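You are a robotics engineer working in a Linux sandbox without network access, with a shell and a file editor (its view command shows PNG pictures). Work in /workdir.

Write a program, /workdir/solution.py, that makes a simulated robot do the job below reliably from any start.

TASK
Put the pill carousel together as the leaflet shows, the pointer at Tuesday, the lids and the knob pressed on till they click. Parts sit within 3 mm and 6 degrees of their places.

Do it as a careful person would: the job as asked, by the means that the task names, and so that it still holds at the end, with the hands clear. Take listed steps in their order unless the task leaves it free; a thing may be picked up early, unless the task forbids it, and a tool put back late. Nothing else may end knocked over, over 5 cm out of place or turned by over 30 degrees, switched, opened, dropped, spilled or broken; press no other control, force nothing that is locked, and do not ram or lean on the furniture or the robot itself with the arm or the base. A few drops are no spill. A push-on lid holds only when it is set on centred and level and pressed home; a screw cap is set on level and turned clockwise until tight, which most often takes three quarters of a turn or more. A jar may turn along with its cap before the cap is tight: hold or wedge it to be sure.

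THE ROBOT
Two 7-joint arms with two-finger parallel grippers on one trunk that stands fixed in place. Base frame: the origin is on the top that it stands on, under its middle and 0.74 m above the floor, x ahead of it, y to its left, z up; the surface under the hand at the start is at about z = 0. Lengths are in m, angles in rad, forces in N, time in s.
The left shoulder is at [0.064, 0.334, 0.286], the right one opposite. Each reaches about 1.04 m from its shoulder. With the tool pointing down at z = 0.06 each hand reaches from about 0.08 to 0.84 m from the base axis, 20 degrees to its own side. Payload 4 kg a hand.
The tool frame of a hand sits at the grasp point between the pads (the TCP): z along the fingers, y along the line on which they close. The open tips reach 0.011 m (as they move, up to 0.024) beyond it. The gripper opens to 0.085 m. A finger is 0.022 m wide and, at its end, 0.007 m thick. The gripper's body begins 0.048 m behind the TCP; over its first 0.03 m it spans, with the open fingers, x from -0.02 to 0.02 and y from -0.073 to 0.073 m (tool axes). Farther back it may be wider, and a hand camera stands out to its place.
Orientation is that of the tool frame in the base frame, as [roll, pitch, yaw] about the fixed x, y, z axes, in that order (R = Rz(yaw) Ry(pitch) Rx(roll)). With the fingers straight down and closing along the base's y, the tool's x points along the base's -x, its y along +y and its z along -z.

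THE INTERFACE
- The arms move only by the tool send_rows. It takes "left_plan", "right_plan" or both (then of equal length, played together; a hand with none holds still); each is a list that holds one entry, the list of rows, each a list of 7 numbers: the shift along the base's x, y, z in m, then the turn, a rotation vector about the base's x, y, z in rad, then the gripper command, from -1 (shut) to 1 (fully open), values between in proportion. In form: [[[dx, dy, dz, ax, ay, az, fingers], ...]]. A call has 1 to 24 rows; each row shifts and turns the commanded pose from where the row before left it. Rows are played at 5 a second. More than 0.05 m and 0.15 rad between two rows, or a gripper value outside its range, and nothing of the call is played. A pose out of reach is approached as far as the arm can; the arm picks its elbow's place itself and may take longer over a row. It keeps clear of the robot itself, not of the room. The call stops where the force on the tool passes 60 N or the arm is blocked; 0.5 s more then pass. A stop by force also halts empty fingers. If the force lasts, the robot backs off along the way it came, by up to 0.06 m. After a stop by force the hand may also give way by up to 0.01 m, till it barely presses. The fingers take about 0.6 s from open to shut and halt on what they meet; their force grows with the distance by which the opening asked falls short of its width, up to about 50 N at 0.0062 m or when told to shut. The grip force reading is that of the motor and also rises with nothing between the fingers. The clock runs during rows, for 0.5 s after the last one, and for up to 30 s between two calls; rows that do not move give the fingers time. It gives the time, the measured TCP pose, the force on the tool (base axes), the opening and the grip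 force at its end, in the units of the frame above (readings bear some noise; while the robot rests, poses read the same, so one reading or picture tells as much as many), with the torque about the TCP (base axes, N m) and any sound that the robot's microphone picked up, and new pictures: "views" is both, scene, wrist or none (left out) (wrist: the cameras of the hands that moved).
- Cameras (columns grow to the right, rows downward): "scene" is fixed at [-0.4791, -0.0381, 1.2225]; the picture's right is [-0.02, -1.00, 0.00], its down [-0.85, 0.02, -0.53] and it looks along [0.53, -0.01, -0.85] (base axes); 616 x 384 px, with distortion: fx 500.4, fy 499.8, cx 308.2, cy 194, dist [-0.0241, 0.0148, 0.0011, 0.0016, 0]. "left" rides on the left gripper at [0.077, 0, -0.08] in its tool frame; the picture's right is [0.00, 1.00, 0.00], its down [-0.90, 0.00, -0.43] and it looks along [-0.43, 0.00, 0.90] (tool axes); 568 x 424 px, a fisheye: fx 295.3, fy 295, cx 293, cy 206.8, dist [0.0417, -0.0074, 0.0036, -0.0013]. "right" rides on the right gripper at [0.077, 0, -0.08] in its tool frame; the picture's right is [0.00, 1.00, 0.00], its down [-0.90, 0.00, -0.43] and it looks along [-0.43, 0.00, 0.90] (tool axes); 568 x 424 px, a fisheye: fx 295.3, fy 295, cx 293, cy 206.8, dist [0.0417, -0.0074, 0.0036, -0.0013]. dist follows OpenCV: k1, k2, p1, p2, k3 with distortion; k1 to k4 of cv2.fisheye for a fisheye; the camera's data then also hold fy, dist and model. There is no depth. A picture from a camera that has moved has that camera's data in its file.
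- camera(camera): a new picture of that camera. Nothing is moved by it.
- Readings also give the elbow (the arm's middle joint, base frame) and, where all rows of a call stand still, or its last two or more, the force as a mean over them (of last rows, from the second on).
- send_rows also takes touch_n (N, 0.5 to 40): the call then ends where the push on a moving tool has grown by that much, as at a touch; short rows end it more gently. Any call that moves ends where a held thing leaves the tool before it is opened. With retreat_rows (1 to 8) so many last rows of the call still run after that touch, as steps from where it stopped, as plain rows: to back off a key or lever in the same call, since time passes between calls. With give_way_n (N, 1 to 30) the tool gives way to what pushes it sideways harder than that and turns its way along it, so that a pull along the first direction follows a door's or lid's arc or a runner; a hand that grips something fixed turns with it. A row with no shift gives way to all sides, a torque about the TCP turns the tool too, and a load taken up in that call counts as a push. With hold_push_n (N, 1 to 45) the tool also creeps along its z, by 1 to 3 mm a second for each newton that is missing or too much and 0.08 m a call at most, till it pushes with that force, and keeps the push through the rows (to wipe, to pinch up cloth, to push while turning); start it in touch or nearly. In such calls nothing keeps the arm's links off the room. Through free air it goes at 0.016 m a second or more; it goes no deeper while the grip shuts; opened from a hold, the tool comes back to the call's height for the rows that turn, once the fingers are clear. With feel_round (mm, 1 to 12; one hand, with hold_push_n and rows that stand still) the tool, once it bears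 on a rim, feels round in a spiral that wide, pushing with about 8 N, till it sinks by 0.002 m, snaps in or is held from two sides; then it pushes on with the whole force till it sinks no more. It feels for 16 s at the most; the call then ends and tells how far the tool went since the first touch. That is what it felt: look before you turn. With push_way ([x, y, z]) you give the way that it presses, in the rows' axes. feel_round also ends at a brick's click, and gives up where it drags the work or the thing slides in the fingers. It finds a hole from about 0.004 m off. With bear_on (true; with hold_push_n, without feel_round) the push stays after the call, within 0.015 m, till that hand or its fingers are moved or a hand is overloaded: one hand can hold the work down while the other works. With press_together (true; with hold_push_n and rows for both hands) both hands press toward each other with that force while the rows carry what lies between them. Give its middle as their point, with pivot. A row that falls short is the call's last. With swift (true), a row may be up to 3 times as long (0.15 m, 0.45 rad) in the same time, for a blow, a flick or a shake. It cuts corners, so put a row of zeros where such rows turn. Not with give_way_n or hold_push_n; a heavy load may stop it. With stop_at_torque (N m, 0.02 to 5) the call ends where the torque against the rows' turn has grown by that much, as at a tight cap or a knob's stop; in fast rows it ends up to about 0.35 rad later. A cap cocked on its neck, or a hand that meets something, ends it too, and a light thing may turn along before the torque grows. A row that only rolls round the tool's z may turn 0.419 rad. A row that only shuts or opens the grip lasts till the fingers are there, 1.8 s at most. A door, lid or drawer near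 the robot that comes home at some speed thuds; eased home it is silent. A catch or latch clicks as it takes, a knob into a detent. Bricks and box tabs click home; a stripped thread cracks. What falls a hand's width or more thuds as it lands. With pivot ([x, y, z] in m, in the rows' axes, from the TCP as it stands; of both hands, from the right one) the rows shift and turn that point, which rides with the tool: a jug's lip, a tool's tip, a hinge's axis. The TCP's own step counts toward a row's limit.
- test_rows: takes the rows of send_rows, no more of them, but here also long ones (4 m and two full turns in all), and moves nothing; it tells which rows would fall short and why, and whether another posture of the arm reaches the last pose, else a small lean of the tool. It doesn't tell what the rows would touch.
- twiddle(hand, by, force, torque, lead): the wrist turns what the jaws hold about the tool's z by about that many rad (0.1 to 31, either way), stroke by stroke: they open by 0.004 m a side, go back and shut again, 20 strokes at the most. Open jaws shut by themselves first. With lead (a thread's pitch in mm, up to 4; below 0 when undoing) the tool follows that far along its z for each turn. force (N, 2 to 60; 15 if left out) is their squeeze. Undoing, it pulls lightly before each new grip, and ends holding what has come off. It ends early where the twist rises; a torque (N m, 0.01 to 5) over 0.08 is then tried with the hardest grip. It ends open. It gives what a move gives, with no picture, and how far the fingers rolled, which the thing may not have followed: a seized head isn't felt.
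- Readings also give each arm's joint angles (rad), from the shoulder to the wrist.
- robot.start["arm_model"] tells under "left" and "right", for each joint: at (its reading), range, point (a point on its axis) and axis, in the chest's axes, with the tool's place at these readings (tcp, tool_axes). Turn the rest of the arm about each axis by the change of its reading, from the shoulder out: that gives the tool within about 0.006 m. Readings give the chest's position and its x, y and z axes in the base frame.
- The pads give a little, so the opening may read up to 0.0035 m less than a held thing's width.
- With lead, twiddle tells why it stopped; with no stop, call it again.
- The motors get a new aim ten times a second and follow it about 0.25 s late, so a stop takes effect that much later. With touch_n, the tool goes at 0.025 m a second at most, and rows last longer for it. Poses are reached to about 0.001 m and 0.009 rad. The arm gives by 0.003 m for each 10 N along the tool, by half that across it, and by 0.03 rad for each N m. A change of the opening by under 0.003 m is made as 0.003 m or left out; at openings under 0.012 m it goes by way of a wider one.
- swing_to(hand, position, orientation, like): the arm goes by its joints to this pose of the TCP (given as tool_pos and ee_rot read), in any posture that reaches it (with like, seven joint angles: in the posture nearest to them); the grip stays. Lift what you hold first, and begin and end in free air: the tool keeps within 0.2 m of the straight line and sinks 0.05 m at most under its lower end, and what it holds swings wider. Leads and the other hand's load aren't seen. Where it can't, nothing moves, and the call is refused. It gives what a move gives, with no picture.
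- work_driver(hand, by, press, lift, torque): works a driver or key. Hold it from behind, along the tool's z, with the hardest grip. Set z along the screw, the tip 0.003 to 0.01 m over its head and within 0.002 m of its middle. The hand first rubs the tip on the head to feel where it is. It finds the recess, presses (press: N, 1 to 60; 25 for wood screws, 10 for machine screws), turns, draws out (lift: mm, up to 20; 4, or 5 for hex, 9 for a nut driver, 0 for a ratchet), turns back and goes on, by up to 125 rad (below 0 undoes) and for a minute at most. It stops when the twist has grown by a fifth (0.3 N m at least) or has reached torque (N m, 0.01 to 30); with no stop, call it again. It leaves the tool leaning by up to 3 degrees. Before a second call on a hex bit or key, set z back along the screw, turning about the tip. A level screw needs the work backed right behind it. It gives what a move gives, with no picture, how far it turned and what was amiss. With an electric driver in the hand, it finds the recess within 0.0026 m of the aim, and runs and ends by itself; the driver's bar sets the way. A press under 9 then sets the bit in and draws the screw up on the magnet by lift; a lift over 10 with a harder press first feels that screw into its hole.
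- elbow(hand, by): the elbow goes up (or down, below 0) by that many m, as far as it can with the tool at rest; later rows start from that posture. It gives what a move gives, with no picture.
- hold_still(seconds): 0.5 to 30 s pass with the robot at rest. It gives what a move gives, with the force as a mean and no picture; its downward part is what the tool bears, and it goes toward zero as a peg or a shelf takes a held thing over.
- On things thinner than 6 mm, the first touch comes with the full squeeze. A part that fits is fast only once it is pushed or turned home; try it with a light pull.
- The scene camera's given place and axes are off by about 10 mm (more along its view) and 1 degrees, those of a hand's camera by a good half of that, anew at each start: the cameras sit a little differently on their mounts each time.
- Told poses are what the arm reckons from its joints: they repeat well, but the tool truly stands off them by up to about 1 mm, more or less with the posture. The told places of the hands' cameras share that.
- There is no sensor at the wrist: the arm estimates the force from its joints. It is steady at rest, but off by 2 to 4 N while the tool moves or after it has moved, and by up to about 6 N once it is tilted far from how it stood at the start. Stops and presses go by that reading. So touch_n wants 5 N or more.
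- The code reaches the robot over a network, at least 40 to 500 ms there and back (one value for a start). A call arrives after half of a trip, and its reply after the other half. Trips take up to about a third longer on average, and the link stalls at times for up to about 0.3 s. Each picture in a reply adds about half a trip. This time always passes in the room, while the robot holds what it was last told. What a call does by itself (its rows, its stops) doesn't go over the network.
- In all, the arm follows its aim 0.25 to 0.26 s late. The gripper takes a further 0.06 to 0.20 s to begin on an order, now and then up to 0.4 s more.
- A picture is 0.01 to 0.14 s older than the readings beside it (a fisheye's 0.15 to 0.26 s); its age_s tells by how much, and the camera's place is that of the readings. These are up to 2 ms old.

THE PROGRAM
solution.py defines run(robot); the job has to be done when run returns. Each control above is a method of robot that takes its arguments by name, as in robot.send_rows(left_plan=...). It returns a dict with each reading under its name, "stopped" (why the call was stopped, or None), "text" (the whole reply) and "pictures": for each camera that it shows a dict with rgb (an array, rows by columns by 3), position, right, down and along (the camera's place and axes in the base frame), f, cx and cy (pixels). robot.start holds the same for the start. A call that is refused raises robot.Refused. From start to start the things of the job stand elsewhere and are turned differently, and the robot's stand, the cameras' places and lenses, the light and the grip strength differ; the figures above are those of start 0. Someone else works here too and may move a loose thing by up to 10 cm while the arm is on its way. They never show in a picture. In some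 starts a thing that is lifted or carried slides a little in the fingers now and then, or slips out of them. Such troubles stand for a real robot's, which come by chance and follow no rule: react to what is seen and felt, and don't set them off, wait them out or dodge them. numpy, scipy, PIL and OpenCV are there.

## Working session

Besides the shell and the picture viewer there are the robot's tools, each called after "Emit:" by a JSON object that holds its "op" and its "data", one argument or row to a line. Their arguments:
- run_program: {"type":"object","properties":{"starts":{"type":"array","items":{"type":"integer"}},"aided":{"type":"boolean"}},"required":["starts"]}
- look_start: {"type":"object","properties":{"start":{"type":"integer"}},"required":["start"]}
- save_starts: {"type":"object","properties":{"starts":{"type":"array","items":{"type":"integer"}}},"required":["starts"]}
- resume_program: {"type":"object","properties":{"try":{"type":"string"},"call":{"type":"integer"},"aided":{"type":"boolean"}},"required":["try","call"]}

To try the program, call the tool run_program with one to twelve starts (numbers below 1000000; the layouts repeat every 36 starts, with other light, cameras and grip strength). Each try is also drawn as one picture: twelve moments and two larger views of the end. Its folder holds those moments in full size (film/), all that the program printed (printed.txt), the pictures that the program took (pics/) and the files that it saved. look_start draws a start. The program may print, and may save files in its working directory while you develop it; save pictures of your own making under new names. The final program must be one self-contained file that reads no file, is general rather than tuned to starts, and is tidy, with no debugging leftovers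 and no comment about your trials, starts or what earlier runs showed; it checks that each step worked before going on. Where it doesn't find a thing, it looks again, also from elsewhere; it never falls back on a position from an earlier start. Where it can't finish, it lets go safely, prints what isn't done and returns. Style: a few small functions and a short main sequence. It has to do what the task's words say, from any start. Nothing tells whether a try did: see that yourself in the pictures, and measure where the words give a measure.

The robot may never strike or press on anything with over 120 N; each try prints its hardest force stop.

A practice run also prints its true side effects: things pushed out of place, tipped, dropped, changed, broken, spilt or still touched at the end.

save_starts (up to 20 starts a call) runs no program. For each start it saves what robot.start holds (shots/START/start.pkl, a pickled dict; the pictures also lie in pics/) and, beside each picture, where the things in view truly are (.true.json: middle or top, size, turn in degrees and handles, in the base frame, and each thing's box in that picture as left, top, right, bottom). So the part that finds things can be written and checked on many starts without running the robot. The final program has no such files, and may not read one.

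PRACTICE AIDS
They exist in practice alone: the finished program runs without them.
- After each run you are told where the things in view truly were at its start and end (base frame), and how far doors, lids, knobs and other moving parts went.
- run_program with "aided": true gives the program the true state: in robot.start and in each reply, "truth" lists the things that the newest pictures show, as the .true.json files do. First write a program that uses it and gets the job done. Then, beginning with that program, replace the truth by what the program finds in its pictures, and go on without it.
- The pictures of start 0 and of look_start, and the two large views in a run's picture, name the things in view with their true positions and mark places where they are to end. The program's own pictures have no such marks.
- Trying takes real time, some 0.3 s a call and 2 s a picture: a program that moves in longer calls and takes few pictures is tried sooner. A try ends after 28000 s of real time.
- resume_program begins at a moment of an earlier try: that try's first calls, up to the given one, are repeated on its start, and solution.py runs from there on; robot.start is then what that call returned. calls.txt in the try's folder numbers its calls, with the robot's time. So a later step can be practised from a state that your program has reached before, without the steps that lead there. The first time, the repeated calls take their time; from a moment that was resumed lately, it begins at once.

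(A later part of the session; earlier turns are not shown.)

```bash
cd /workdir && cat src/p1.py src/p2.py
```

```text
"""Puts the pill carousel together: column, pots, lids, pointer and knob.

The hand cameras find the parts by colour and measure them by fitting their known
outlines. Each part is measured again in the fingers, in one picture with its seat,
and then set in by feel. Lengths are in m, angles in rad, all in the base frame.
"""
import contextlib
import copy
import itertools
import re
from collections import namedtuple

import cv2
import numpy as np
from scipy.optimize import least_squares
from scipy.spatial.transform import Rotation

# ------------------------------------------------------------------ the kit

DAYS = ("yellow", "green", "blue", "purple", "pink", "red", "orange")  # clockwise from Tuesday
LEAFLET_ORDER = ("green", "yellow", "orange", "red", "pink", "purple", "blue")
HUES = {"red": (4, 7, 0.3), "orange": (21, 10, 0.32), "yellow": (47, 16, 0.32), "green": (120, 22, 0.3),
        "blue": (220, 22, 0.24), "purple": (273, 26, 0.16), "pink": (337, 20, 0.24)}  # middle, half width, least saturation
SHADES = {"red": 1.12, "orange": 1.28, "yellow": 1.35, "green": 0.82, "blue": 1.01, "purple": 0.82, "pink": 1.25,
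          "grey": 0.68, "black": 0.35, "white": 1.4}  # brightness of a level face against the table's
DISC_RADIUS, DISC_TOP, RING_CIRCLE, RING_TOP, AXLE_TOP = 0.110, 0.016, 0.0664, 0.028, 0.081
LEAFLET_HALF, LEAFLET_BACK, LEAFLET_TOP = 0.213, 0.148, 0.267
TABLE_HALF = np.array([0.423, 0.63, 0.0])
WALL_BEHIND, WALL_RIGHT = 0.42, 0.70  # from the table's middle
UP = np.array([0.0, 0.0, 1.0])

Prism = namedtuple("Prism", "points normals low high colour edges behind", defaults=[()])  # behind: what may hide it
Kind = namedtuple("Kind", "radius height seat mouth grip")
KINDS = {  # seat: height of its foot when home; mouth: where it meets its seat; grip: height of the finger tips
    "column": Kind(0.012, 0.046, DISC_TOP, AXLE_TOP, 0.022),
    "pot": Kind(0.018, 0.042, DISC_TOP, RING_TOP, 0.020),
    "lid": Kind(0.0214, 0.012, 0.050, 0.058, 0.002),
    "pointer": Kind(0.015, 0.009, 0.062, AXLE_TOP, 0.0018),
    "knob": Kind(0.0158, 0.026, 0.071, AXLE_TOP, 0.008),
}
CLICKING = ("lid", "knob")
ARROW = [(0.0122, -0.0088), (0.0284, -0.006), (0.0284, -0.012), (0.0476, 0.0),
         (0.0284, 0.012), (0.0284, 0.006), (0.0122, 0.0088)]


def heading(angle):
    return np.stack([np.cos(angle), np.sin(angle), np.zeros_like(angle)], -1)


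def bearing_of(vector):
    return np.arctan2(vector[..., 1], vector[..., 0])


def unit(vector):
    return vector / (np.linalg.norm(vector, axis=-1, keepdims=True) + 1e-12)


def wrap(angle):
    return (angle + np.pi) % (2 * np.pi) - np.pi


def spin(yaw, tilt=0.0):
    """Rotation by tilt about the y axis, then by yaw about the vertical."""
    return Rotation.from_euler("yz", np.stack(np.broadcast_arrays(tilt, yaw), -1)).as_matrix()


def circle(radius, low, high, colour, edges="top side foot", centre=(0, 0), count=48):
    """An upright cylinder, or with a negative radius a hole, and the edges of it that are looked for."""
    out = heading((np.arange(count) + 0.5) * 2 * np.pi / count)[:, :2]
    return Prism(centre + radius * out, out, low, high, colour, edges)


def face(radius, z, edges="top"):
    """The rim of a flat face that is brighter than what lies beside it."""
    return circle(radius, z, z, "bright", edges, count=24)


def polygon(corners, low, high, colour):
    points, normals = [], []
    for a, b in zip(np.array(corners), np.array(corners[1:])):
        length = np.linalg.norm(b - a)
        along = np.arange(0.0015, length - 0.001, 0.0015) / length
        points += [a + t * (b - a) for t in along]
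        normals += [np.array([b[1] - a[1], a[0] - b[0]]) / length] * len(along)
    return Prism(np.array(points), np.array(normals), low, high, colour, "top foot")


def ring_offset(colour, yaw=0.0):
    """From the base's middle to a ring, when Tuesday lies in the direction yaw."""
    return RING_CIRCLE * heading(yaw - DAYS.index(colour) * 2 * np.pi / 7)


def shape_of(kind, colour, state="standing"):
    """What shows well of a standing, held or fallen part, as upright prisms with the origin under its middle."""
    radius, height = KINDS[kind][:2]
    body = circle(radius, 0, height, colour)
    if kind == "pointer":
        return [body._replace(points=body.points[4:-4], normals=body.normals[4:-4]), polygon(ARROW, 0, height, colour)]
    if kind == "knob" and state == "fallen":
        pieces = [circle(0.016, 0.0155, height, "shaded white"), circle(0.011, 0, 0.012, "shaded white", "side foot"),
                  face(0.016, height), face(0.011, 0, "foot"), face(-0.0053, 0, "foot")]
        return [piece._replace(behind=[(0, 0, 0.015, 0.016, 0.025), (0, 0, 0.01, 0.001, 0.016)]) for piece in pieces]
    if kind == "knob":
        rims = [circle(0.015, 0.012, height, colour, "top"), circle(0.0109, 0, 0.012, colour, "foot")]
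        return [body._replace(low=height, edges="top")] if state == "standing" else rims
    if kind == "column":
        body = body._replace(colour="dim") if state == "fallen" else body
        return [body, face(-0.0054, height), face(-0.0054, 0, "foot")]
    if kind == "lid" or state == "fallen":
        return [body]
    return [body._replace(edges="top side"), circle(-0.0157, 0, height, "bright", "top")]


def base_shape(fitted=()):
    """The disc with its rings, and the lids that are on."""
    shape = [circle(DISC_RADIUS, 0, DISC_TOP, "white", "top foot", count=120)]
    for day in DAYS:
        centre, filled, lid = ring_offset(day)[:2], ("pot", day) in fitted, KINDS["lid"]
        shape.append(circle(0.0221, DISC_TOP, RING_TOP, day, "foot" if filled else "top foot", centre, 36))
        if not filled:
            shape.append(circle(-0.0191, DISC_TOP, RING_TOP, day, "top foot", centre, 36))
        if ("lid", day) in fitted:
            shape.append(circle(lid.radius, lid.seat, lid.seat + lid.height, day, "top", centre, 36))
    return shape


def corners_of(shape):
    return np.vstack([np.c_[p.points, np.full(len(p.points), z)] for p in shape for z in (p.low, p.high)])


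def middle_of(kind, colour):
    corners = corners_of(shape_of(kind, colour, "fallen"))
    return (corners.min(0) + corners.max(0)) / 2


def cylinder_round(points):
    """The upright cylinder (x, y, radius, low, high) that encloses these points."""
    (x, y), radius = cv2.minEnclosingCircle(np.float32(1000 * points[:, :2]))
    return x / 1000, y / 1000, radius / 1000, points[:, 2].min(), points[:, 2].max()


def tip_reach(opening):
    """How far the finger tips reach beyond the TCP."""
    return np.sqrt(0.055 ** 2 - (opening / 2 - 0.007) ** 2) - 0.031


# ------------------------------------------------------------------ seeing

TABLE_RGB = np.float32([0.88, 1.0, 0.85])


def ramp(value, zero, one):
    return np.clip((value - zero) / (one - zero), 0, 1)


def likeness(rgb, colour, around):
    """From 0 to 1: how much balanced pixels look like the named colour, where it is this bright around them."""
    flat = np.ascontiguousarray(rgb, np.float32).reshape(-1, 1, 3)
    hue, saturation, value = np.moveaxis(cv2.cvtColor(flat, cv2.COLOR_RGB2HSV).reshape(rgb.shape), -1, 0)
    if colour in HUES:
        middle, half, least = HUES[colour]
        vivid = ramp(saturation, least - 0.07, least + 0.07) * ramp(saturation * value, 0.02, 0.06)
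        return ramp(abs((hue - middle + 180) % 360 - 180), half + 3, half - 3) * vivid
    if colour == "bright":
        return ramp(value / (value.max(-1, keepdims=True) + 0.01), 0.45, 0.8)
    if colour == "dim":
        cool = ramp((rgb[..., 2] - (rgb[..., 0] + rgb[..., 1]) / 2) / (value + 0.02), -0.05, 0)
        return ramp(value / (around + 0.01) - 0.3 * cool, 0.75, 0.6) * ramp(saturation, 0.3, 0.22) * (0.6 + 0.4 * cool)
    green = (rgb[..., 1] - (rgb[..., 0] + rgb[..., 2]) / 2) / (value + 0.02)
    if colour in ("table", "other"):
        return abs(ramp(green, 0.06, 0.10) * ramp(saturation, 0.36, 0.28) * ramp(value, 0.3, 0.4) - (colour == "other"))
    neutral = ramp(green, 0.10, 0.06) * ramp(saturation, 0.3, 0.2)
    if colour == "black":  # glare turns it grey
        return np.maximum(ramp(value, 0.65, 0.45) * ramp(saturation * value, 0.13, 0.08), neutral * ramp(value, 1.2, 0.8) / 2)
    if colour == "grey":
        return neutral * ramp(value, 1.2, 0.9) * ramp(value, 0.1, 0.2)
    return neutral * (ramp(value, 0.2, 0.35) if colour == "shaded white" else ramp(value, 0.5, 0.8))


class View:
    """A picture with its camera. Its colours are balanced on the table's."""

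    def __init__(self, picture, tint=None, mount=np.zeros(6)):
        self.picture = picture
        self.remount(mount)
        raw = picture["rgb"].astype(np.float32)
        self.size = np.array(raw.shape[1::-1])
        self.tint, level = self.table_colour(cv2.blur(raw, (5, 5))[2::4, 2::4].reshape(-1, 3) + 0.5, tint)
        self.rgb = raw / np.float32(self.tint * level) * TABLE_RGB
        self.smooth = cv2.GaussianBlur(self.rgb, (0, 0), 1.0)
        self.around = cv2.morphologyEx(self.smooth.max(2), cv2.MORPH_CLOSE, np.ones((51, 51), np.uint8))
        self.gripper = np.zeros(raw.shape[:2], np.uint8)
        self.masks = {}
        _, regions, stats, _ = cv2.connectedComponentsWithStats(cv2.erode(self.mask("table"), None, iterations=3))
        wide = np.r_[False, stats[1:, cv2.CC_STAT_AREA] > 8000]
        self.table = cv2.dilate(np.uint8(wide[regions]), None, iterations=4) & self.mask("table") > 0
        self.masks = {}

    def remount(self, mount):
        """Corrects the camera's told place by a shift and a turn in its own axes."""
        u, _, v = np.linalg.svd([self.picture[k] for k in ("right", "down", "along")])
        self.eye = self.picture["position"] + mount[:3] @ u @ v
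        self.axes = Rotation.from_rotvec(mount[3:]).as_matrix() @ u @ v
        return self

    def table_colour(self, samples, tint):
        ratios = samples / samples[:, 1:2]
        if tint is None:
            grid = np.stack(np.meshgrid(*(np.arange(2, n, 4) for n in self.size)), -1).reshape(-1, 2)
            x, y, _ = self.on_plane(grid, 0.0).T
            near = ratios[(x > 0.1) & (x < 0.55) & (abs(y) < 0.5) & (samples[:, 1] > 60)]
            greenness = -near.sum(1)
            tint = np.median(near[greenness > np.median(greenness)], 0)
        for _ in range(3):
            alike = (abs(ratios / tint - 1).max(1) < 0.04) & (samples[:, 1] > 50)
            if alike.sum() < 200:
                return tint, 120.0
            tint = np.median(ratios[alike], 0)
        return tint, np.median(samples[alike, 1])

    def pixels(self, points):
        p, local = self.picture, (points - self.eye) @ self.axes.T
        off_axis = np.hypot(local[..., 0], local[..., 1]) + 1e-12
        if p["model"] == "fisheye":
            r, terms = np.arctan2(off_axis, local[..., 2]), p["dist"]
        else:
            r, terms = off_axis / np.maximum(local[..., 2], 1e-3), p["dist"][:2]
        r = np.minimum(r, 1.5)
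        scale = r * np.polyval([*terms[::-1], 1], r * r) / off_axis
        return local[..., :2] * scale[..., None] * (p["f"], p["fy"]) + (p["cx"], p["cy"])

    def on_plane(self, pixels, height):
        p = self.picture
        lens = np.array([[p["f"], 0, p["cx"]], [0, p["fy"], p["cy"]], [0, 0, 1]])
        undo = cv2.fisheye.undistortPoints if p["model"] == "fisheye" else cv2.undistortPoints
        flat = undo(np.array(pixels, float).reshape(-1, 1, 2), lens, np.array(p["dist"], float))[:, 0]
        rays = np.c_[flat, np.ones(len(flat))] @ self.axes
        return self.eye + rays * ((height - self.eye[2]) / np.minimum(rays[:, 2], -1e-3))[:, None]

    def mask(self, colour):
        if colour not in self.masks:
            self.masks[colour] = np.uint8((likeness(self.smooth, colour, self.around) > 0.5) & (self.gripper == 0))
        return self.masks[colour]

    def read(self, image, pixels, outside=0):
        """The image's values at these pixels."""
        at = np.round(pixels).astype(int)
        inside = ((at >= 0) & (at < self.size)).all(-1)
        return np.where(inside, image[at[..., 1] * inside, at[..., 0] * inside], outside)

    def shows(self, colour, points):
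        return self.read(self.mask(colour), self.pixels(points))

    def covered_by(self, corners):
        """A mask of the pixels that a convex body covers."""
        hull = cv2.convexHull(np.round(self.pixels(corners)).astype(np.int32))
        return cv2.fillConvexPoly(np.zeros_like(self.gripper), hull, 1)

    def hide_gripper(self, tcp, axes, opening):
        tip, pad = tip_reach(opening), opening / 2
        boxes = [(0.012, (pad - 0.0005, pad + 0.0085), (tip - 0.04, tip + 0.001)),
                 (0.009, (pad + 0.005, pad + 0.018), (tip - 0.04, tip - 0.006)),
                 (0.02, (pad - 0.002, pad + 0.035), (-0.06, tip - 0.037)), (0.04, (0, 0.075), (-0.08, -0.055))]
        for side in (-1, 1):
            for x, ys, zs in boxes:
                box = np.array([(a, side * b, c) for a in (-x, x) for b in ys for c in zs])
                self.gripper |= self.covered_by(tcp + box @ axes.T)


def outline(prism, eye):
    """Points of a prism's silhouette, with the way it runs and the way out of it."""
    flat, normals = (np.c_[a, np.zeros(len(a))] for a in prism[:2])
    facing = ((eye - flat) * normals).sum(1) > 0
    rows = []
    for edge, z, way in (("top", prism.high, 1), ("foot", prism.low, -1)):
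        toward, solid = way * unit(eye - z * UP)[2], prism.high > prism.low
        rim = (facing != (toward > 0) if solid else np.full(len(flat), toward > 0.3)) & (edge in prism.edges)
        rows.append(np.hstack([flat + z * UP, np.cross(UP, normals), normals + solid * way * UP])[rim])
    for i in np.flatnonzero((facing[1:] != facing[:-1]) & ("side" in prism.edges)):
        for z in np.arange(prism.low + 0.002, prism.high - 0.001, 0.002):
            rows.append(np.r_[(flat[i] + flat[i + 1]) / 2 + z * UP, UP, normals[i]][None])
    return np.hsplit(np.vstack(rows), 3)


def hidden(points, eye, solids):
    """Which points lie behind one of the upright cylinders (x, y, radius, low, high)."""
    solids = np.reshape(solids, (-1, 5))
    ray = (points[:, None] + unit(eye - points)[:, None] * np.arange(0, 0.12, 0.003)[:, None])[:, :, None]
    across = np.hypot(ray[..., 0] - solids[:, 0], ray[..., 1] - solids[:, 1])
    return ((across < solids[:, 2]) & (ray[..., 2] > solids[:, 3]) & (ray[..., 2] < solids[:, 4])).any((1, 2))


def find_edges(view, prism, axes, origin, reach, solids):
    """Seeks a prism's outline within reach pixels: its points, the pixels found, their normals, which count."""
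    eye = (view.eye - origin) @ axes
    local, run, out = outline(prism, eye)
    points = local @ axes.T + origin
    at = view.pixels(points)
    run, out = (view.pixels(points + 1e-4 * way @ axes.T) - at for way in (run, out))
    normal = unit(run[:, ::-1] * (1, -1))
    normal *= np.sign((normal * out).sum(1, keepdims=True))
    seen = ~hidden(points, view.eye, solids) & ~hidden(local, eye, prism.behind)
    for step in (-3, 3):
        seen &= view.read(view.gripper, at + step * normal, 1) == 0
    local, at, normal = local[seen], at[seen], normal[seen]
    if not seen.any():
        return local, at, normal, np.zeros(0, bool)
    steps = np.arange(-reach - 2.5, reach + 2.6, 0.5)
    probe = (at[:, None] + steps[:, None] * normal[:, None]).astype(np.float32)
    profile = cv2.blur(cv2.remap(view.rgb, probe, None, cv2.INTER_LINEAR, borderMode=cv2.BORDER_REPLICATE), (3, 1))
    like = likeness(profile, prism.colour, view.read(view.around, at)[:, None])
    contrast = np.linalg.norm(profile[:, 7:-3] - profile[:, 3:-7], axis=2)
    spill = 0.95 if prism.colour in HUES else 0.6
    score = np.minimum(contrast, 0.25) * like[:, :-10] * (1 - spill * like[:, 10:])
    best = (score * (1 - 0.4 * (steps[5:-5] / reach) ** 2)).argmax(1)
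    weight = contrast ** 3 * (abs(np.arange(contrast.shape[1]) - best[:, None]) <= 3) + 1e-12
    shift = (weight * steps[5:-5]).sum(1) / weight.sum(1)
    return local, at + shift[:, None] * normal, normal, score.max(1) > 0.04


def fit(model, start, spread, solids=(), reaches=(20, 10, 5, 2.5)):
    """Fits outlines to pictures. model(x) lists (view, shape, axes, origin); spread is the doubt in start.

    Returns x and the share of the visible outline that then lies on an edge."""
    x = start = np.array(start, float)
    for reach in reaches:
        marks = [[np.concatenate(column) for column in
                  zip(*(find_edges(view, prism, axes, origin, reach, solids) for prism in shape))]
                 for view, shape, axes, origin in model(x)]
        total = sum(len(mark[0]) for mark in marks)
        if sum(mark[3].sum() for mark in marks) < 12:
            return start, 0.0

        def misses(offset):
            rows = [((view.pixels(local @ axes.T + origin) - at) * normal).sum(1)[good]
                    for (view, _, axes, origin), (local, at, normal, good) in zip(model(start + offset * spread), marks)]
            return np.concatenate(rows + [0.4 * offset] * 4)

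        result = least_squares(misses, (x - start) / spread, loss="cauchy", f_scale=reach / 4, max_nfev=15)
        x = start + result.x * spread
    return x, (abs(result.fun[:-4 * len(x)]) < 1).sum() / total


def find_border(views, corners, inside, outside, best, counts):
    """Place and turn (x, y, yaw) of a flat thing, by the colours on both sides of its border. It is sought round best."""
    border = np.hstack(np.linspace(corners[:-1], corners[1:], 18)[1:-1].transpose(1, 2, 0)).T
    sides = np.diff(corners, axis=0)
    out = np.repeat(unit(np.cross(sides, np.cross(sides[0], sides[1]))), 16, axis=0)
    for step, counts in ((0.02, counts), (0.007, (4, 4, 4)), (0.003, (3, 3, 3))):
        grid = np.stack(np.meshgrid(*(np.arange(-n, n + 1) for n in counts)), -1).reshape(-1, 3)
        poses = best + grid * step * np.array([1, 1, 0.9 / corners[:, 1].max()])
        turns = spin(poses[:, 2]).transpose(0, 2, 1)
        inner, outer = ((border + way * 1.2 * step * out) @ turns + (poses * (1, 1, 0))[:, None] for way in (-1, 1))
        votes = sum((view.shows(inside, inner) & view.shows(outside, outer)).sum(1) for view in views)
        best = poses[votes >= 0.97 * votes.max()].mean(0)
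    return best


def find_room(views):
    """Places and turns of the leaflet and of the table."""
    lower_part = np.array([(up * LEAFLET_BACK, side * LEAFLET_HALF, up * LEAFLET_TOP)
                           for up, side in ((0.7, 1), (0, 1), (0, -1), (0.7, -1))])
    leaflet = find_border(views, lower_part, "white", "table", np.array([0.5, 0.0, 0.0]), (10, 18, 13))
    top = TABLE_HALF * np.array([(1, 1, 0), (-1, 1, 0), (-1, -1, 0), (1, -1, 0), (1, 1, 0)])
    return leaflet, find_border(views, top, "table", "other", leaflet - 0.18 * heading(leaflet[2]), (3, 6, 9))
```

```bash
cd /workdir && cat src/p3.py
```

```text
# ------------------------------------------------------------------ what is where

SHOULDERS = {"left": np.array([0.06, 0.33, 0.286]), "right": np.array([0.06, -0.33, 0.286])}
ARM_FEET = [(*at[:2], radius, low, high) for at in SHOULDERS.values()  # as cylinders (x, y, radius, low, high)
            for radius, low, high in ((0.05, 0, 0.24), (0.075, 0.24, 0.34))]
CAMERA_MAST = ([(0, 0, 0.052, 0, 0.05), (0, 0, 0.04, 0, 0.09)]
               + [(x, 0, 0.034, 0.08, 0.125) for x in (-0.09, -0.06, -0.03, 0, 0.02, 0.045)]
               + [(-0.012 - 0.107 * z, 0, 0.028, z, z + 0.2) for z in (0.12, 0.32, 0.52)])
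YAWS = np.radians(np.arange(0, 360, 15))
TUMBLES = [Rotation.from_euler("xz", [(tilt, yaw) for yaw in range(first, first + span, 15)], True).as_matrix()
           for tilt, first, span in [(tilt, 0, 360) for tilt in (0, 30, 60, 120, 150, 180)] + [(90, yaw, 60) for yaw in range(0, 360, 60)]]


Grip = namedtuple("Grip", "point yaws width")


def centroid(contour):
    m = cv2.moments(contour)
    return np.array([m["m10"], m["m01"]]) / (m["m00"] + 1e-9)


def patches(view):
    """The patches that stand out from the table: the parts that each could be, and its convex outline."""
    def cleaned(mask):
        return cv2.morphologyEx(mask.astype(np.uint8), cv2.MORPH_OPEN, np.ones((3, 3), np.uint8))

    white = cleaned(view.mask("white") & (view.smooth.min(2) > 0.85))
    free = cleaned(view.mask("table") + view.gripper == 0) > white
    labels = np.max([cleaned(view.mask(day)) * (i + 1) for i, day in enumerate(DAYS)], 0)
    for _ in range(10):
        labels = np.where(free & (labels == 0), cv2.dilate(labels, None), labels)
    groups = [(labels == i + 1, [("pot", day), ("lid", day)]) for i, day in enumerate(DAYS)]
    groups += [(white, [("knob", "white")]), (free & (labels == 0), [("column", "grey"), ("pointer", "black")])]
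    taken = np.zeros_like(view.gripper)
    for mask, parts in groups:
        for contour in cv2.findContours(np.uint8(mask > taken), cv2.RETR_EXTERNAL, cv2.CHAIN_APPROX_SIMPLE)[0]:
            if 80 < cv2.contourArea(contour) < 20000:
                hull = cv2.convexHull(contour)
                if len(parts) == 2 and cv2.contourArea(contour) > 0.5 * cv2.contourArea(hull):
                    cv2.fillConvexPoly(taken, hull, 1)
                yield parts, hull.astype(np.float32)


def shade_of(view, patch):
    """How bright a patch is against the table round it; None unless it lies on the table in full view."""
    filled = cv2.fillConvexPoly(np.zeros_like(view.gripper), patch.astype(np.int32), 1)
    around = cv2.dilate(filled, None, iterations=6) > cv2.dilate(filled, None, iterations=2)
    table, inside = around & view.table, cv2.erode(filled, None, iterations=2) > 0
    cut_off = (patch < 2).any() or (patch > view.size - 3).any() or view.gripper[around].mean() > 0.1
    if cut_off or table.sum() < 0.45 * around.sum() or not inside.any():
        return None
    return np.median(view.smooth[inside].max(1)) / np.median(view.smooth[table].max(1))


def explain(view, patch, shade, kind, colour):
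    """How well this part, standing on the table, explains a patch; and its place and axes."""
    cloud, height = corners_of(shape_of(kind, colour)), KINDS[kind].height / 2
    middle = view.on_plane(centroid(patch), height)[0]
    guesses = [(0.0, cloud)]
    if kind == "pointer":
        guesses = [(yaw, cloud @ spin(yaw).T) for yaw in np.arange(0, 2 * np.pi, 0.2)]
    if kind == "column":  # its side takes on the table's colour
        guesses.append((0.0, cloud[cloud[:, 2] > 0]))
    answers = []
    for yaw, points in guesses:
        place = middle * (1, 1, 0)
        for _ in range(4):
            model = cv2.convexHull(view.pixels(points + place).astype(np.float32))
            place = place + middle - view.on_plane(centroid(model), height)[0]
        shared = cv2.intersectConvexConvex(model, patch)[0]
        answers.append((shared / (cv2.contourArea(model) + cv2.contourArea(patch) - shared), place, yaw))
    overlap, place, yaw = max(answers, key=lambda answer: answer[0])
    odd = np.log(shade / SHADES[colour] / (0.56 if kind == "pot" else 1)) / (0.15 if kind in ("lid", "knob") else 0.3)
    return overlap - 0.05 * (max(odd, -1.2) if kind == "pot" else odd) ** 2, place, spin(yaw), (kind, colour)


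def settle(part, views, masks, solids, spot, turns):
    """Fits a part to pictures, from the likeliest of each group of turns about a spot: the matches, centres and axes."""
    def under(centre, axes):
        return np.concatenate([mask[view.covered_by(centre + corners @ axes.T) > 0] for view, mask in zip(views, masks)])

    def model(x, axes):
        axes = Rotation.from_rotvec(x[3:]).as_matrix() @ axes
        return [(view, shape, axes, x[:3] - axes @ middle) for view in views]

    shape, middle, answers = shape_of(*part, "fallen"), middle_of(*part), []
    corners, off_centre = corners_of(shape) - middle, (0, 0.5, 1) if part[0] == "pointer" else (0,)
    for group in turns:
        starts = [(spot + share * middle[0] * axes[:, 0], axes) for axes in group for share in off_centre]
        centre, start = max(starts, key=lambda start: np.sum(under(*start) - 0.5))
        x, share = fit(lambda x: model(x, start), [*centre, 0, 0, 0], np.repeat([0.006, 0.3], 3), solids, (14, 7, 4, 2.5))
        axes = model(x, start)[0][2]
        in_sight = np.mean([view.read(view.gripper, view.pixels(x[:3]), 1) == 0 for view in views]) > 0.6
        answers.append((share * np.sqrt(under(x[:3], axes).mean()) if in_sight else 0, x[:3], axes))
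    return answers


def top_votes(views, kind, middle, axes, solids):
    """Above zero if the end that the z axis points to is the top: a pot's dark hollow, or the lettered face."""
    votes, radius, ring = 0.0, KINDS[kind].radius, heading(np.arange(48) * np.pi / 24) @ axes.T
    lettered = np.vstack([r * ring for r in np.arange(0.003, 0.0125, 0.0015)])
    if kind == "pointer":
        lettered = np.mgrid[0.001:0.018:0.0005, -0.003:0.003:0.0005, 0:1].reshape(3, -1).T @ axes.T
    for view, side in itertools.product(views, (1, -1)):
        end = middle + side * axes[:, 2] * KINDS[kind].height / 2
        facing, face = side * axes[:, 2] @ unit(view.eye - end), end + lettered
        covered = hidden(face, view.eye, solids) | (view.read(view.gripper, view.pixels(face), 1) > 0)
        if facing > 0.3 and covered.mean() < 0.3:
            light = np.log(view.rgb.sum(2) + 0.05)
            rim, within = (np.median(view.read(light, view.pixels(end + (radius - r) * ring))) for r in (0.0012, 0.005))
            detail = cv2.GaussianBlur(light, (0, 0), 0.9) - cv2.GaussianBlur(light, (0, 0), 2.5)
            letters = view.read(detail, view.pixels(face[~covered])).std()
            mark = {"pot": ramp(rim - within, 0.05, 0.45), "lid": ramp(letters - (rim - within) / 4, 0.0, 0.07),
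                    "pointer": ramp(letters, 0.02, 0.08)}[kind]
            log("mark", side, facing, mark, letters)
            votes += side * facing * (mark - 0.5)
    return votes


class Thing:
    """A loose part: the place of its foot, its axes, and whether it stands on the table as it should."""

    def __init__(self, *sight):
        self.votes, self.sights, self.top_known = {}, {}, bool(sight)
        if sight:
            self.note(100, *sight)

    def note(self, weight, place, axes, part):
        self.votes[part] = self.votes.get(part, 0) + weight
        if part not in self.sights or weight > 0.6 * self.sights[part][0]:
            self.sights[part] = weight, place, axes
        self.part = self.kind, self.colour = max(self.votes, key=self.votes.get)
        _, self.place, self.axes = self.sights[self.part]
        self.upright = self.axes[2, 2] > 0.999
        self.fallen = not self.upright or self.place[2] > 0.004
        self.corners = self.place + corners_of(shape_of(*self.part, "fallen")) @ self.axes.T
        self.solid = cylinder_round(self.corners)

    def measure(self, view, solids):
        """Refines its place from its outline; tells whether that was found."""
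        def model(x):
            return [(view, shape, spin(x[2]) @ self.axes, self.place + x * (1, 1, 0))]

        shape = shape_of(*self.part, "standing" if self.upright else "fallen")
        turn = 0.2 if self.kind == "pointer" or abs(self.axes[2, 2]) < 0.85 else 1e-6
        widest, enough = ((6,), 0.3) if self.fallen else ((20, 8, 4), 0.45)
        fits = [fit(model, np.zeros(3), np.array([0.008, 0.008, turn]), solids, np.geomspace(w, 2.5, 4)) for w in widest]
        x, share = max(fits, key=lambda answer: answer[1])
        log("measure", self.place, x, share, tr(*self.part))
        if share > enough:
            self.note(max(10, self.sights[self.part][0]), model(x)[0][3], model(x)[0][2], self.part)
        return share > enough

    def upside_down(self, view):
        """Whether a part that was only taken to stand shows its underside."""
        marked = self.kind in ("pot", "lid", "pointer") and not self.top_known
        return marked and top_votes([view], self.kind, self.place + self.axes @ middle_of(*self.part), self.axes, []) < 0

    def lies_like(self, other):
        return np.linalg.norm(self.place - other.place) < 0.005 and self.axes[:, 2] @ other.axes[:, 2] > 0.97

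    def gone(self, view):
        spots = self.place + 0.009 * heading(np.arange(8) * np.pi / 4) + KINDS[self.kind].height * UP
        return not self.fallen and np.linalg.norm(self.place - view.eye) < 0.55 and view.shows("table", spots).all()

    def span(self, yaw, height):
        """The middle and the width of what lies between the pads of a hand with this yaw that pinches at this height."""
        across = self.corners[self.corners[:, 2] > min(height, self.solid[4]) - 0.009] @ heading(yaw + np.pi / 2)
        return (across.min() + across.max()) / 2, np.ptp(across)

    def grips(self):
        """The points on which the pads may close, best first, each with the hand's yaws and the width there."""
        (nose, _, up), kind = self.axes.T, KINDS[self.kind]
        middle, grips = np.array([*self.solid[:2], np.mean(self.solid[3:])]), []
        if self.upright:
            along = bearing_of(nose) + np.radians([0, 20, -20, 180, 160, 200])
            return [Grip(self.place + (kind.grip + 0.008) * UP, along if self.kind == "pointer" else YAWS, 2 * kind.radius)]
        if abs(up[2]) > 0.85 and self.kind == "pointer":
            return [Grip(self.place + up * kind.height / 2, bearing_of(nose) + np.array([0, np.pi]), 2 * kind.radius)]
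        if abs(up[2]) > 0.85:
            return [Grip(middle + higher * UP, YAWS, 2 * self.solid[2]) for higher in (0, 0.004)]
        sides = bearing_of(up) + np.radians([0, 90] if abs(up[2]) < (0.6 if self.kind == "lid" else 0.25) else [0])
        for yaw, higher, aside in itertools.product(sides, (0, 0.2, 0.55), (0, 0.007, -0.007)):
            point, closing = middle + higher * (middle[2] - self.solid[3]) * UP + aside * heading(yaw), heading(yaw + np.pi / 2)
            centre, width = self.span(yaw, point[2])
            grips.append(Grip(point + (centre - point @ closing) * closing, yaw + np.array([0, np.pi]), width))
        return grips


class World:
    """The leaflet, the table, the base (x, y, direction of Tuesday), the loose parts and those already fitted."""

    def __init__(self):
        self.leaflet, self.table, self.base, self.loose, self.fitted = None, None, None, [], []
        self.clicked = False  # whether the part in work has been heard to click home

    def seat_of(self, kind, colour):
        offset = ring_offset(colour, self.base[2]) if colour in DAYS else 0
        return np.array([*self.base[:2], KINDS[kind].seat]) + offset

    def over_base(self, points):
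        return np.linalg.norm(points[..., :2] - self.base[:2], axis=-1) < DISC_RADIUS + 0.02

    def carousel_solids(self):
        if self.base is None:
            return []
        solids = [(*self.base[:2], 0.005, 0, AXLE_TOP)]
        for kind, colour in self.fitted:
            x, y, z = self.seat_of(kind, colour)
            solids.append((x, y, KINDS[kind].radius, z, z + KINDS[kind].height))
        return solids

    def solids(self, but=()):
        solids = ARM_FEET + CAMERA_MAST + self.carousel_solids() + [thing.solid for thing in self.loose if thing not in but]
        if self.base is not None:
            solids += [(*self.base[:2], DISC_RADIUS, 0, DISC_TOP)]
            solids += [(*self.seat_of("pot", day)[:2], 0.0221, 0, RING_TOP) for day in DAYS]
        return np.array(solids)

    def room_gap(self, points):
        """Distance to the leaflet on its stand, or to the walls."""
        x, y, z = np.moveaxis((points - self.leaflet * (1, 1, 0)) @ spin(self.leaflet[2]), -1, 0)
        front = (z * LEAFLET_BACK - x * LEAFLET_TOP) / np.hypot(LEAFLET_BACK, LEAFLET_TOP)
        stand = np.maximum(np.maximum(front, z - LEAFLET_TOP), abs(y) - LEAFLET_HALF)
        x, y, _ = np.moveaxis((points - self.table * (1, 1, 0)) @ spin(self.table[2]), -1, 0)
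        return np.minimum(stand - 0.006, np.minimum(WALL_BEHIND - x, WALL_RIGHT + y))

    def gap(self, centres, radii=0.0, but=()):
        """Room between sets of spheres and all that is known."""
        x, y, radius, low, high = self.solids(but).T
        across = np.hypot(centres[..., 0, None] - x, centres[..., 1, None] - y) - radius
        along = np.maximum(low - centres[..., 2, None], centres[..., 2, None] - high)
        apart = np.hypot(np.maximum(across, 0), np.maximum(along, 0)) + np.minimum(np.maximum(across, along), 0)
        return (np.minimum(apart.min(-1), self.room_gap(centres)) - radii).min(-1)

    def find(self, part):
        things = [thing for thing in self.loose if thing.part == part]
        return max(things, key=lambda thing: thing.votes[part], default=None)

    def forget(self, part):
        self.loose = [thing for thing in self.loose if thing.part != part]

    def add(self, thing):
        self.loose = [t for t in self.loose if t.colour != thing.colour or np.linalg.norm(t.place - thing.place) > 0.02] + [thing]
        return thing

    def seated(self, part):
        return Thing(self.seat_of(*part), spin(self.base[2]), part)

    def is_home(self, thing):
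        off = thing.place - self.seat_of(*thing.part)
        return thing.upright and np.hypot(*off[:2]) < 0.004 and abs(off[2]) < 0.005

    def sights(self, view):
        """The patches that lie on the table in full view: what each could be, its outline, place and shade."""
        for parts, patch in patches(view):
            spot = view.on_plane(centroid(patch), 0.01)[0]
            on_leaflet = self.room_gap(np.linspace(spot, view.eye, 50)[:40]).min() < -0.004
            shade = np.linalg.norm(spot - view.eye) < 0.6 and not on_leaflet and shade_of(view, patch)
            if shade:
                yield parts, patch, spot, shade

    def note_parts(self, view):
        """Notes the parts that stand in a picture, and forgets those whose places show bare table."""
        standing, seen = [thing for thing in self.loose if not thing.fallen], []
        for parts, patch, spot, shade in self.sights(view):
            match, place, axes, part = max((explain(view, patch, shade, *part) for part in parts), key=lambda a: a[0])
            if match > 0.55 and self.gap(place[None] + 0.008 * UP, but=standing) > 0:
                same = [t for t in standing + seen if np.linalg.norm(t.place - place) < (0.045 if t.part == part else 0.022)]
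                seen.append(same[0] if same else Thing())
                seen[-1].note((match - 0.5) / np.linalg.norm(spot - view.eye) ** 2, place, axes, part)
        self.loose = list(dict.fromkeys(seen + [thing for thing in self.loose if not thing.gone(view)]))

    def strays(self, part, view):
        """The places of patches that could be this part and are neither another that is known nor an arm's foot."""
        mask, spots = self.unexplained(view, part[1]), []
        for parts, patch, spot, _ in self.sights(view):
            inside = cv2.fillConvexPoly(np.zeros_like(view.gripper), np.int32(patch), 1) > 0
            on_arm = hidden(np.linspace(spot, view.eye, 5), view.eye, ARM_FEET).any()
            if part in parts and np.mean(mask[inside] == 1) > 0.3 and not on_arm:
                spots.append(spot)
        return spots

    def unexplained(self, view, colour):
        """A mask of this colour, at half strength where the parts that are known account for it."""
        things = [thing for thing in self.loose if thing is self.find(thing.part)] + [*map(self.seated, self.fitted)]
        known = view.covered_by(corners_of(base_shape()[:1]) + (*self.base[:2], 0)) * np.uint8(colour == "white")
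        for thing in sorted(things, key=lambda thing: -np.linalg.norm(thing.corners.mean(0) - view.eye)):
            known[view.covered_by(thing.corners) > 0] = thing.colour == colour
        mask = cv2.medianBlur(view.mask("dim"), 7) if colour == "grey" else view.mask(colour)
        mask = cv2.morphologyEx(mask, cv2.MORPH_CLOSE, None, iterations=3)
        known |= cv2.morphologyEx(mask, cv2.MORPH_OPEN, None, iterations=32)
        return np.float32(np.where(cv2.dilate(known | view.gripper, None, iterations=3), 0.5 * (mask | view.gripper), mask))

    def at_rest(self, part, centre, axes):
        """From 0 to 1: how likely it is that a part lies so, on something and not in it."""
        corners = Thing(centre - axes @ middle_of(*part), axes, part).corners
        lowest, squarely = corners[:, 2].min(), abs(np.sin(2 * np.arccos(np.clip(axes[2, 2], -1, 1)))) < 0.3
        room = min(lowest, self.gap(corners)) if self.over_base(centre) else lowest
        at_seat = np.linalg.norm(centre - axes @ middle_of(*part) - self.seat_of(*part)) < 0.01
        clear = at_seat or self.gap(centre[None]) > 0.001
        return clear * ramp(room, 0.016, 0.005) * ramp(lowest, -0.012, -0.002) * (1 if squarely else 0.9)

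    def find_fallen(self, part, views, spot):
        """Seeks a part that may lie any way up round a spot, in pictures from several sides: the match and the thing."""
        masks = [self.unexplained(view, part[1]) for view in views]
        solids = [solid for solid in self.solids() if solid[4] > RING_TOP]
        grid = np.mgrid[-0.15:0.15:0.005, -0.15:0.15:0.005, 0.005:0.085:0.005].reshape(3, -1).T + (*spot[:2], 0)
        grid = grid[(self.gap(grid[:, None]) > 0) & (self.over_base(grid) | (grid[:, 2] < 0.027))]
        blobs = [cv2.GaussianBlur(mask, (0, 0), 9) - 0.7 * cv2.GaussianBlur(mask, (0, 0), 30) for mask in masks]
        votes = sum(view.read(blob, view.pixels(grid)) for view, blob in zip(views, blobs))
        found = settle(part, views, masks, solids, self.seat_of(*part) + middle_of(*part), [[np.eye(3)]])
        for _ in range(4 if len(grid) else 0):
            place = grid[votes.argmax()]
            votes[np.linalg.norm(grid - place, axis=1) < 0.03] = -1
            found += settle(part, views, masks, solids, place, TUMBLES)
        found += settle(part, views, masks, solids, max(found, key=lambda answer: answer[0])[1], TUMBLES)
        found = [(match * self.at_rest(part, centre, axes), centre, axes) for match, centre, axes in found]
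        log("fallen", [(round(float(f[0]), 2), round(np.degrees(np.arccos(f[2][2, 2])))) for f in sorted(found, key=lambda f: -f[0])[:4]], tr(*part))
        match, centre, axes = max(found, key=lambda answer: answer[0])
        if part[0] != "knob" and (axes[2, 2] if part[0] == "column" else top_votes(views, part[0], centre, axes, solids)) < 0:
            axes = axes * (1, -1, -1)
        if abs(axes[2, 2]) > 0.975:
            axes = spin(bearing_of(axes[:, 0])) * (1, np.sign(axes[2, 2]), np.sign(axes[2, 2]))
        place = centre - axes @ middle_of(*part)
        levels = np.array([0, DISC_TOP, RING_TOP, KINDS[part[0]].seat, 0.058, 0.062])
        if axes[2, 2] > 0.999 and abs(levels - place[2]).min() < 0.005:
            place[2] = levels[abs(levels - place[2]).argmin()]
        log("located", match, centre, axes[:, 2])
        return match, Thing(place, axes, part)

    def pointer_turn(self, view):
        """How far from Tuesday a picture shows the fitted pointer to be turned; None if it does not show."""
        shape, seat = shape_of("pointer", "black"), self.seat_of("pointer", "black")
        fits = [fit(lambda x: [(view, shape, spin(self.base[2] + x[2]), seat + x * (1, 1, 0))], [0, 0, turn],
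                    np.array([0.001, 0.001, 0.15]), self.carousel_solids(), (8, 4, 2.5)) for turn in YAWS]
        x, share = max(fits, key=lambda answer: answer[1])
        log("pointer", x, share, sorted(round(float(f[1]), 2) for f in fits)[-5:], tr("pointer", "black"), tr("base", "carousel"))
        return wrap(x[2]) if share > 0.55 else None

    def guess_base(self, view):
        """The rough place and turn of the base, from its white rim and its coloured rings; or None."""
        grid = np.stack(np.meshgrid(np.arange(0.08, 0.56, 0.008), np.arange(-0.3, 0.36, 0.008), DISC_TOP), -1)
        grid, out = grid.reshape(-1, 1, 3), heading(np.arange(24) * np.pi / 12)
        votes = (view.shows("white", grid + 0.102 * out) & view.shows("table", grid + 0.122 * out)).sum(1)
        middle, yaws = grid[votes == votes.max()].mean((0, 1)), np.radians(np.arange(0, 360, 3))
        walls = np.vstack([radius * out + 0.01 * UP for radius in (0.018, 0.021)])
        hits = sum(view.shows(day, middle + ring_offset(day, yaws)[:, None] + walls).mean(1) for day in DAYS)
        return np.array([*middle[:2], yaws[hits.argmax()]]) if votes.max() >= 10 and hits.max() > 0.7 else None

    def note_base(self, view, held=()):
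        """Measures the base where it was, or else where it seems to be now; tells whether it was found."""
        shape, known = base_shape(self.fitted), self.base
        for afresh in (False, True):
            self.base = self.guess_base(view) if afresh else known
            if self.base is not None:
                x, share = fit(lambda x: [(view, shape, spin(x[3]), x[:3])], np.insert(self.base, 2, 0),
                               np.array([0.005, 0.005, 0.002, 0.05]), [*self.carousel_solids(), *held],
                               (16, 8, 4, 2.5) if afresh else (8, 4, 2.5))
                log("base", x, share)
                if share > 0.45:
                    self.base = x[[0, 1, 3]]
                    return True
        self.base = known
        return False
```

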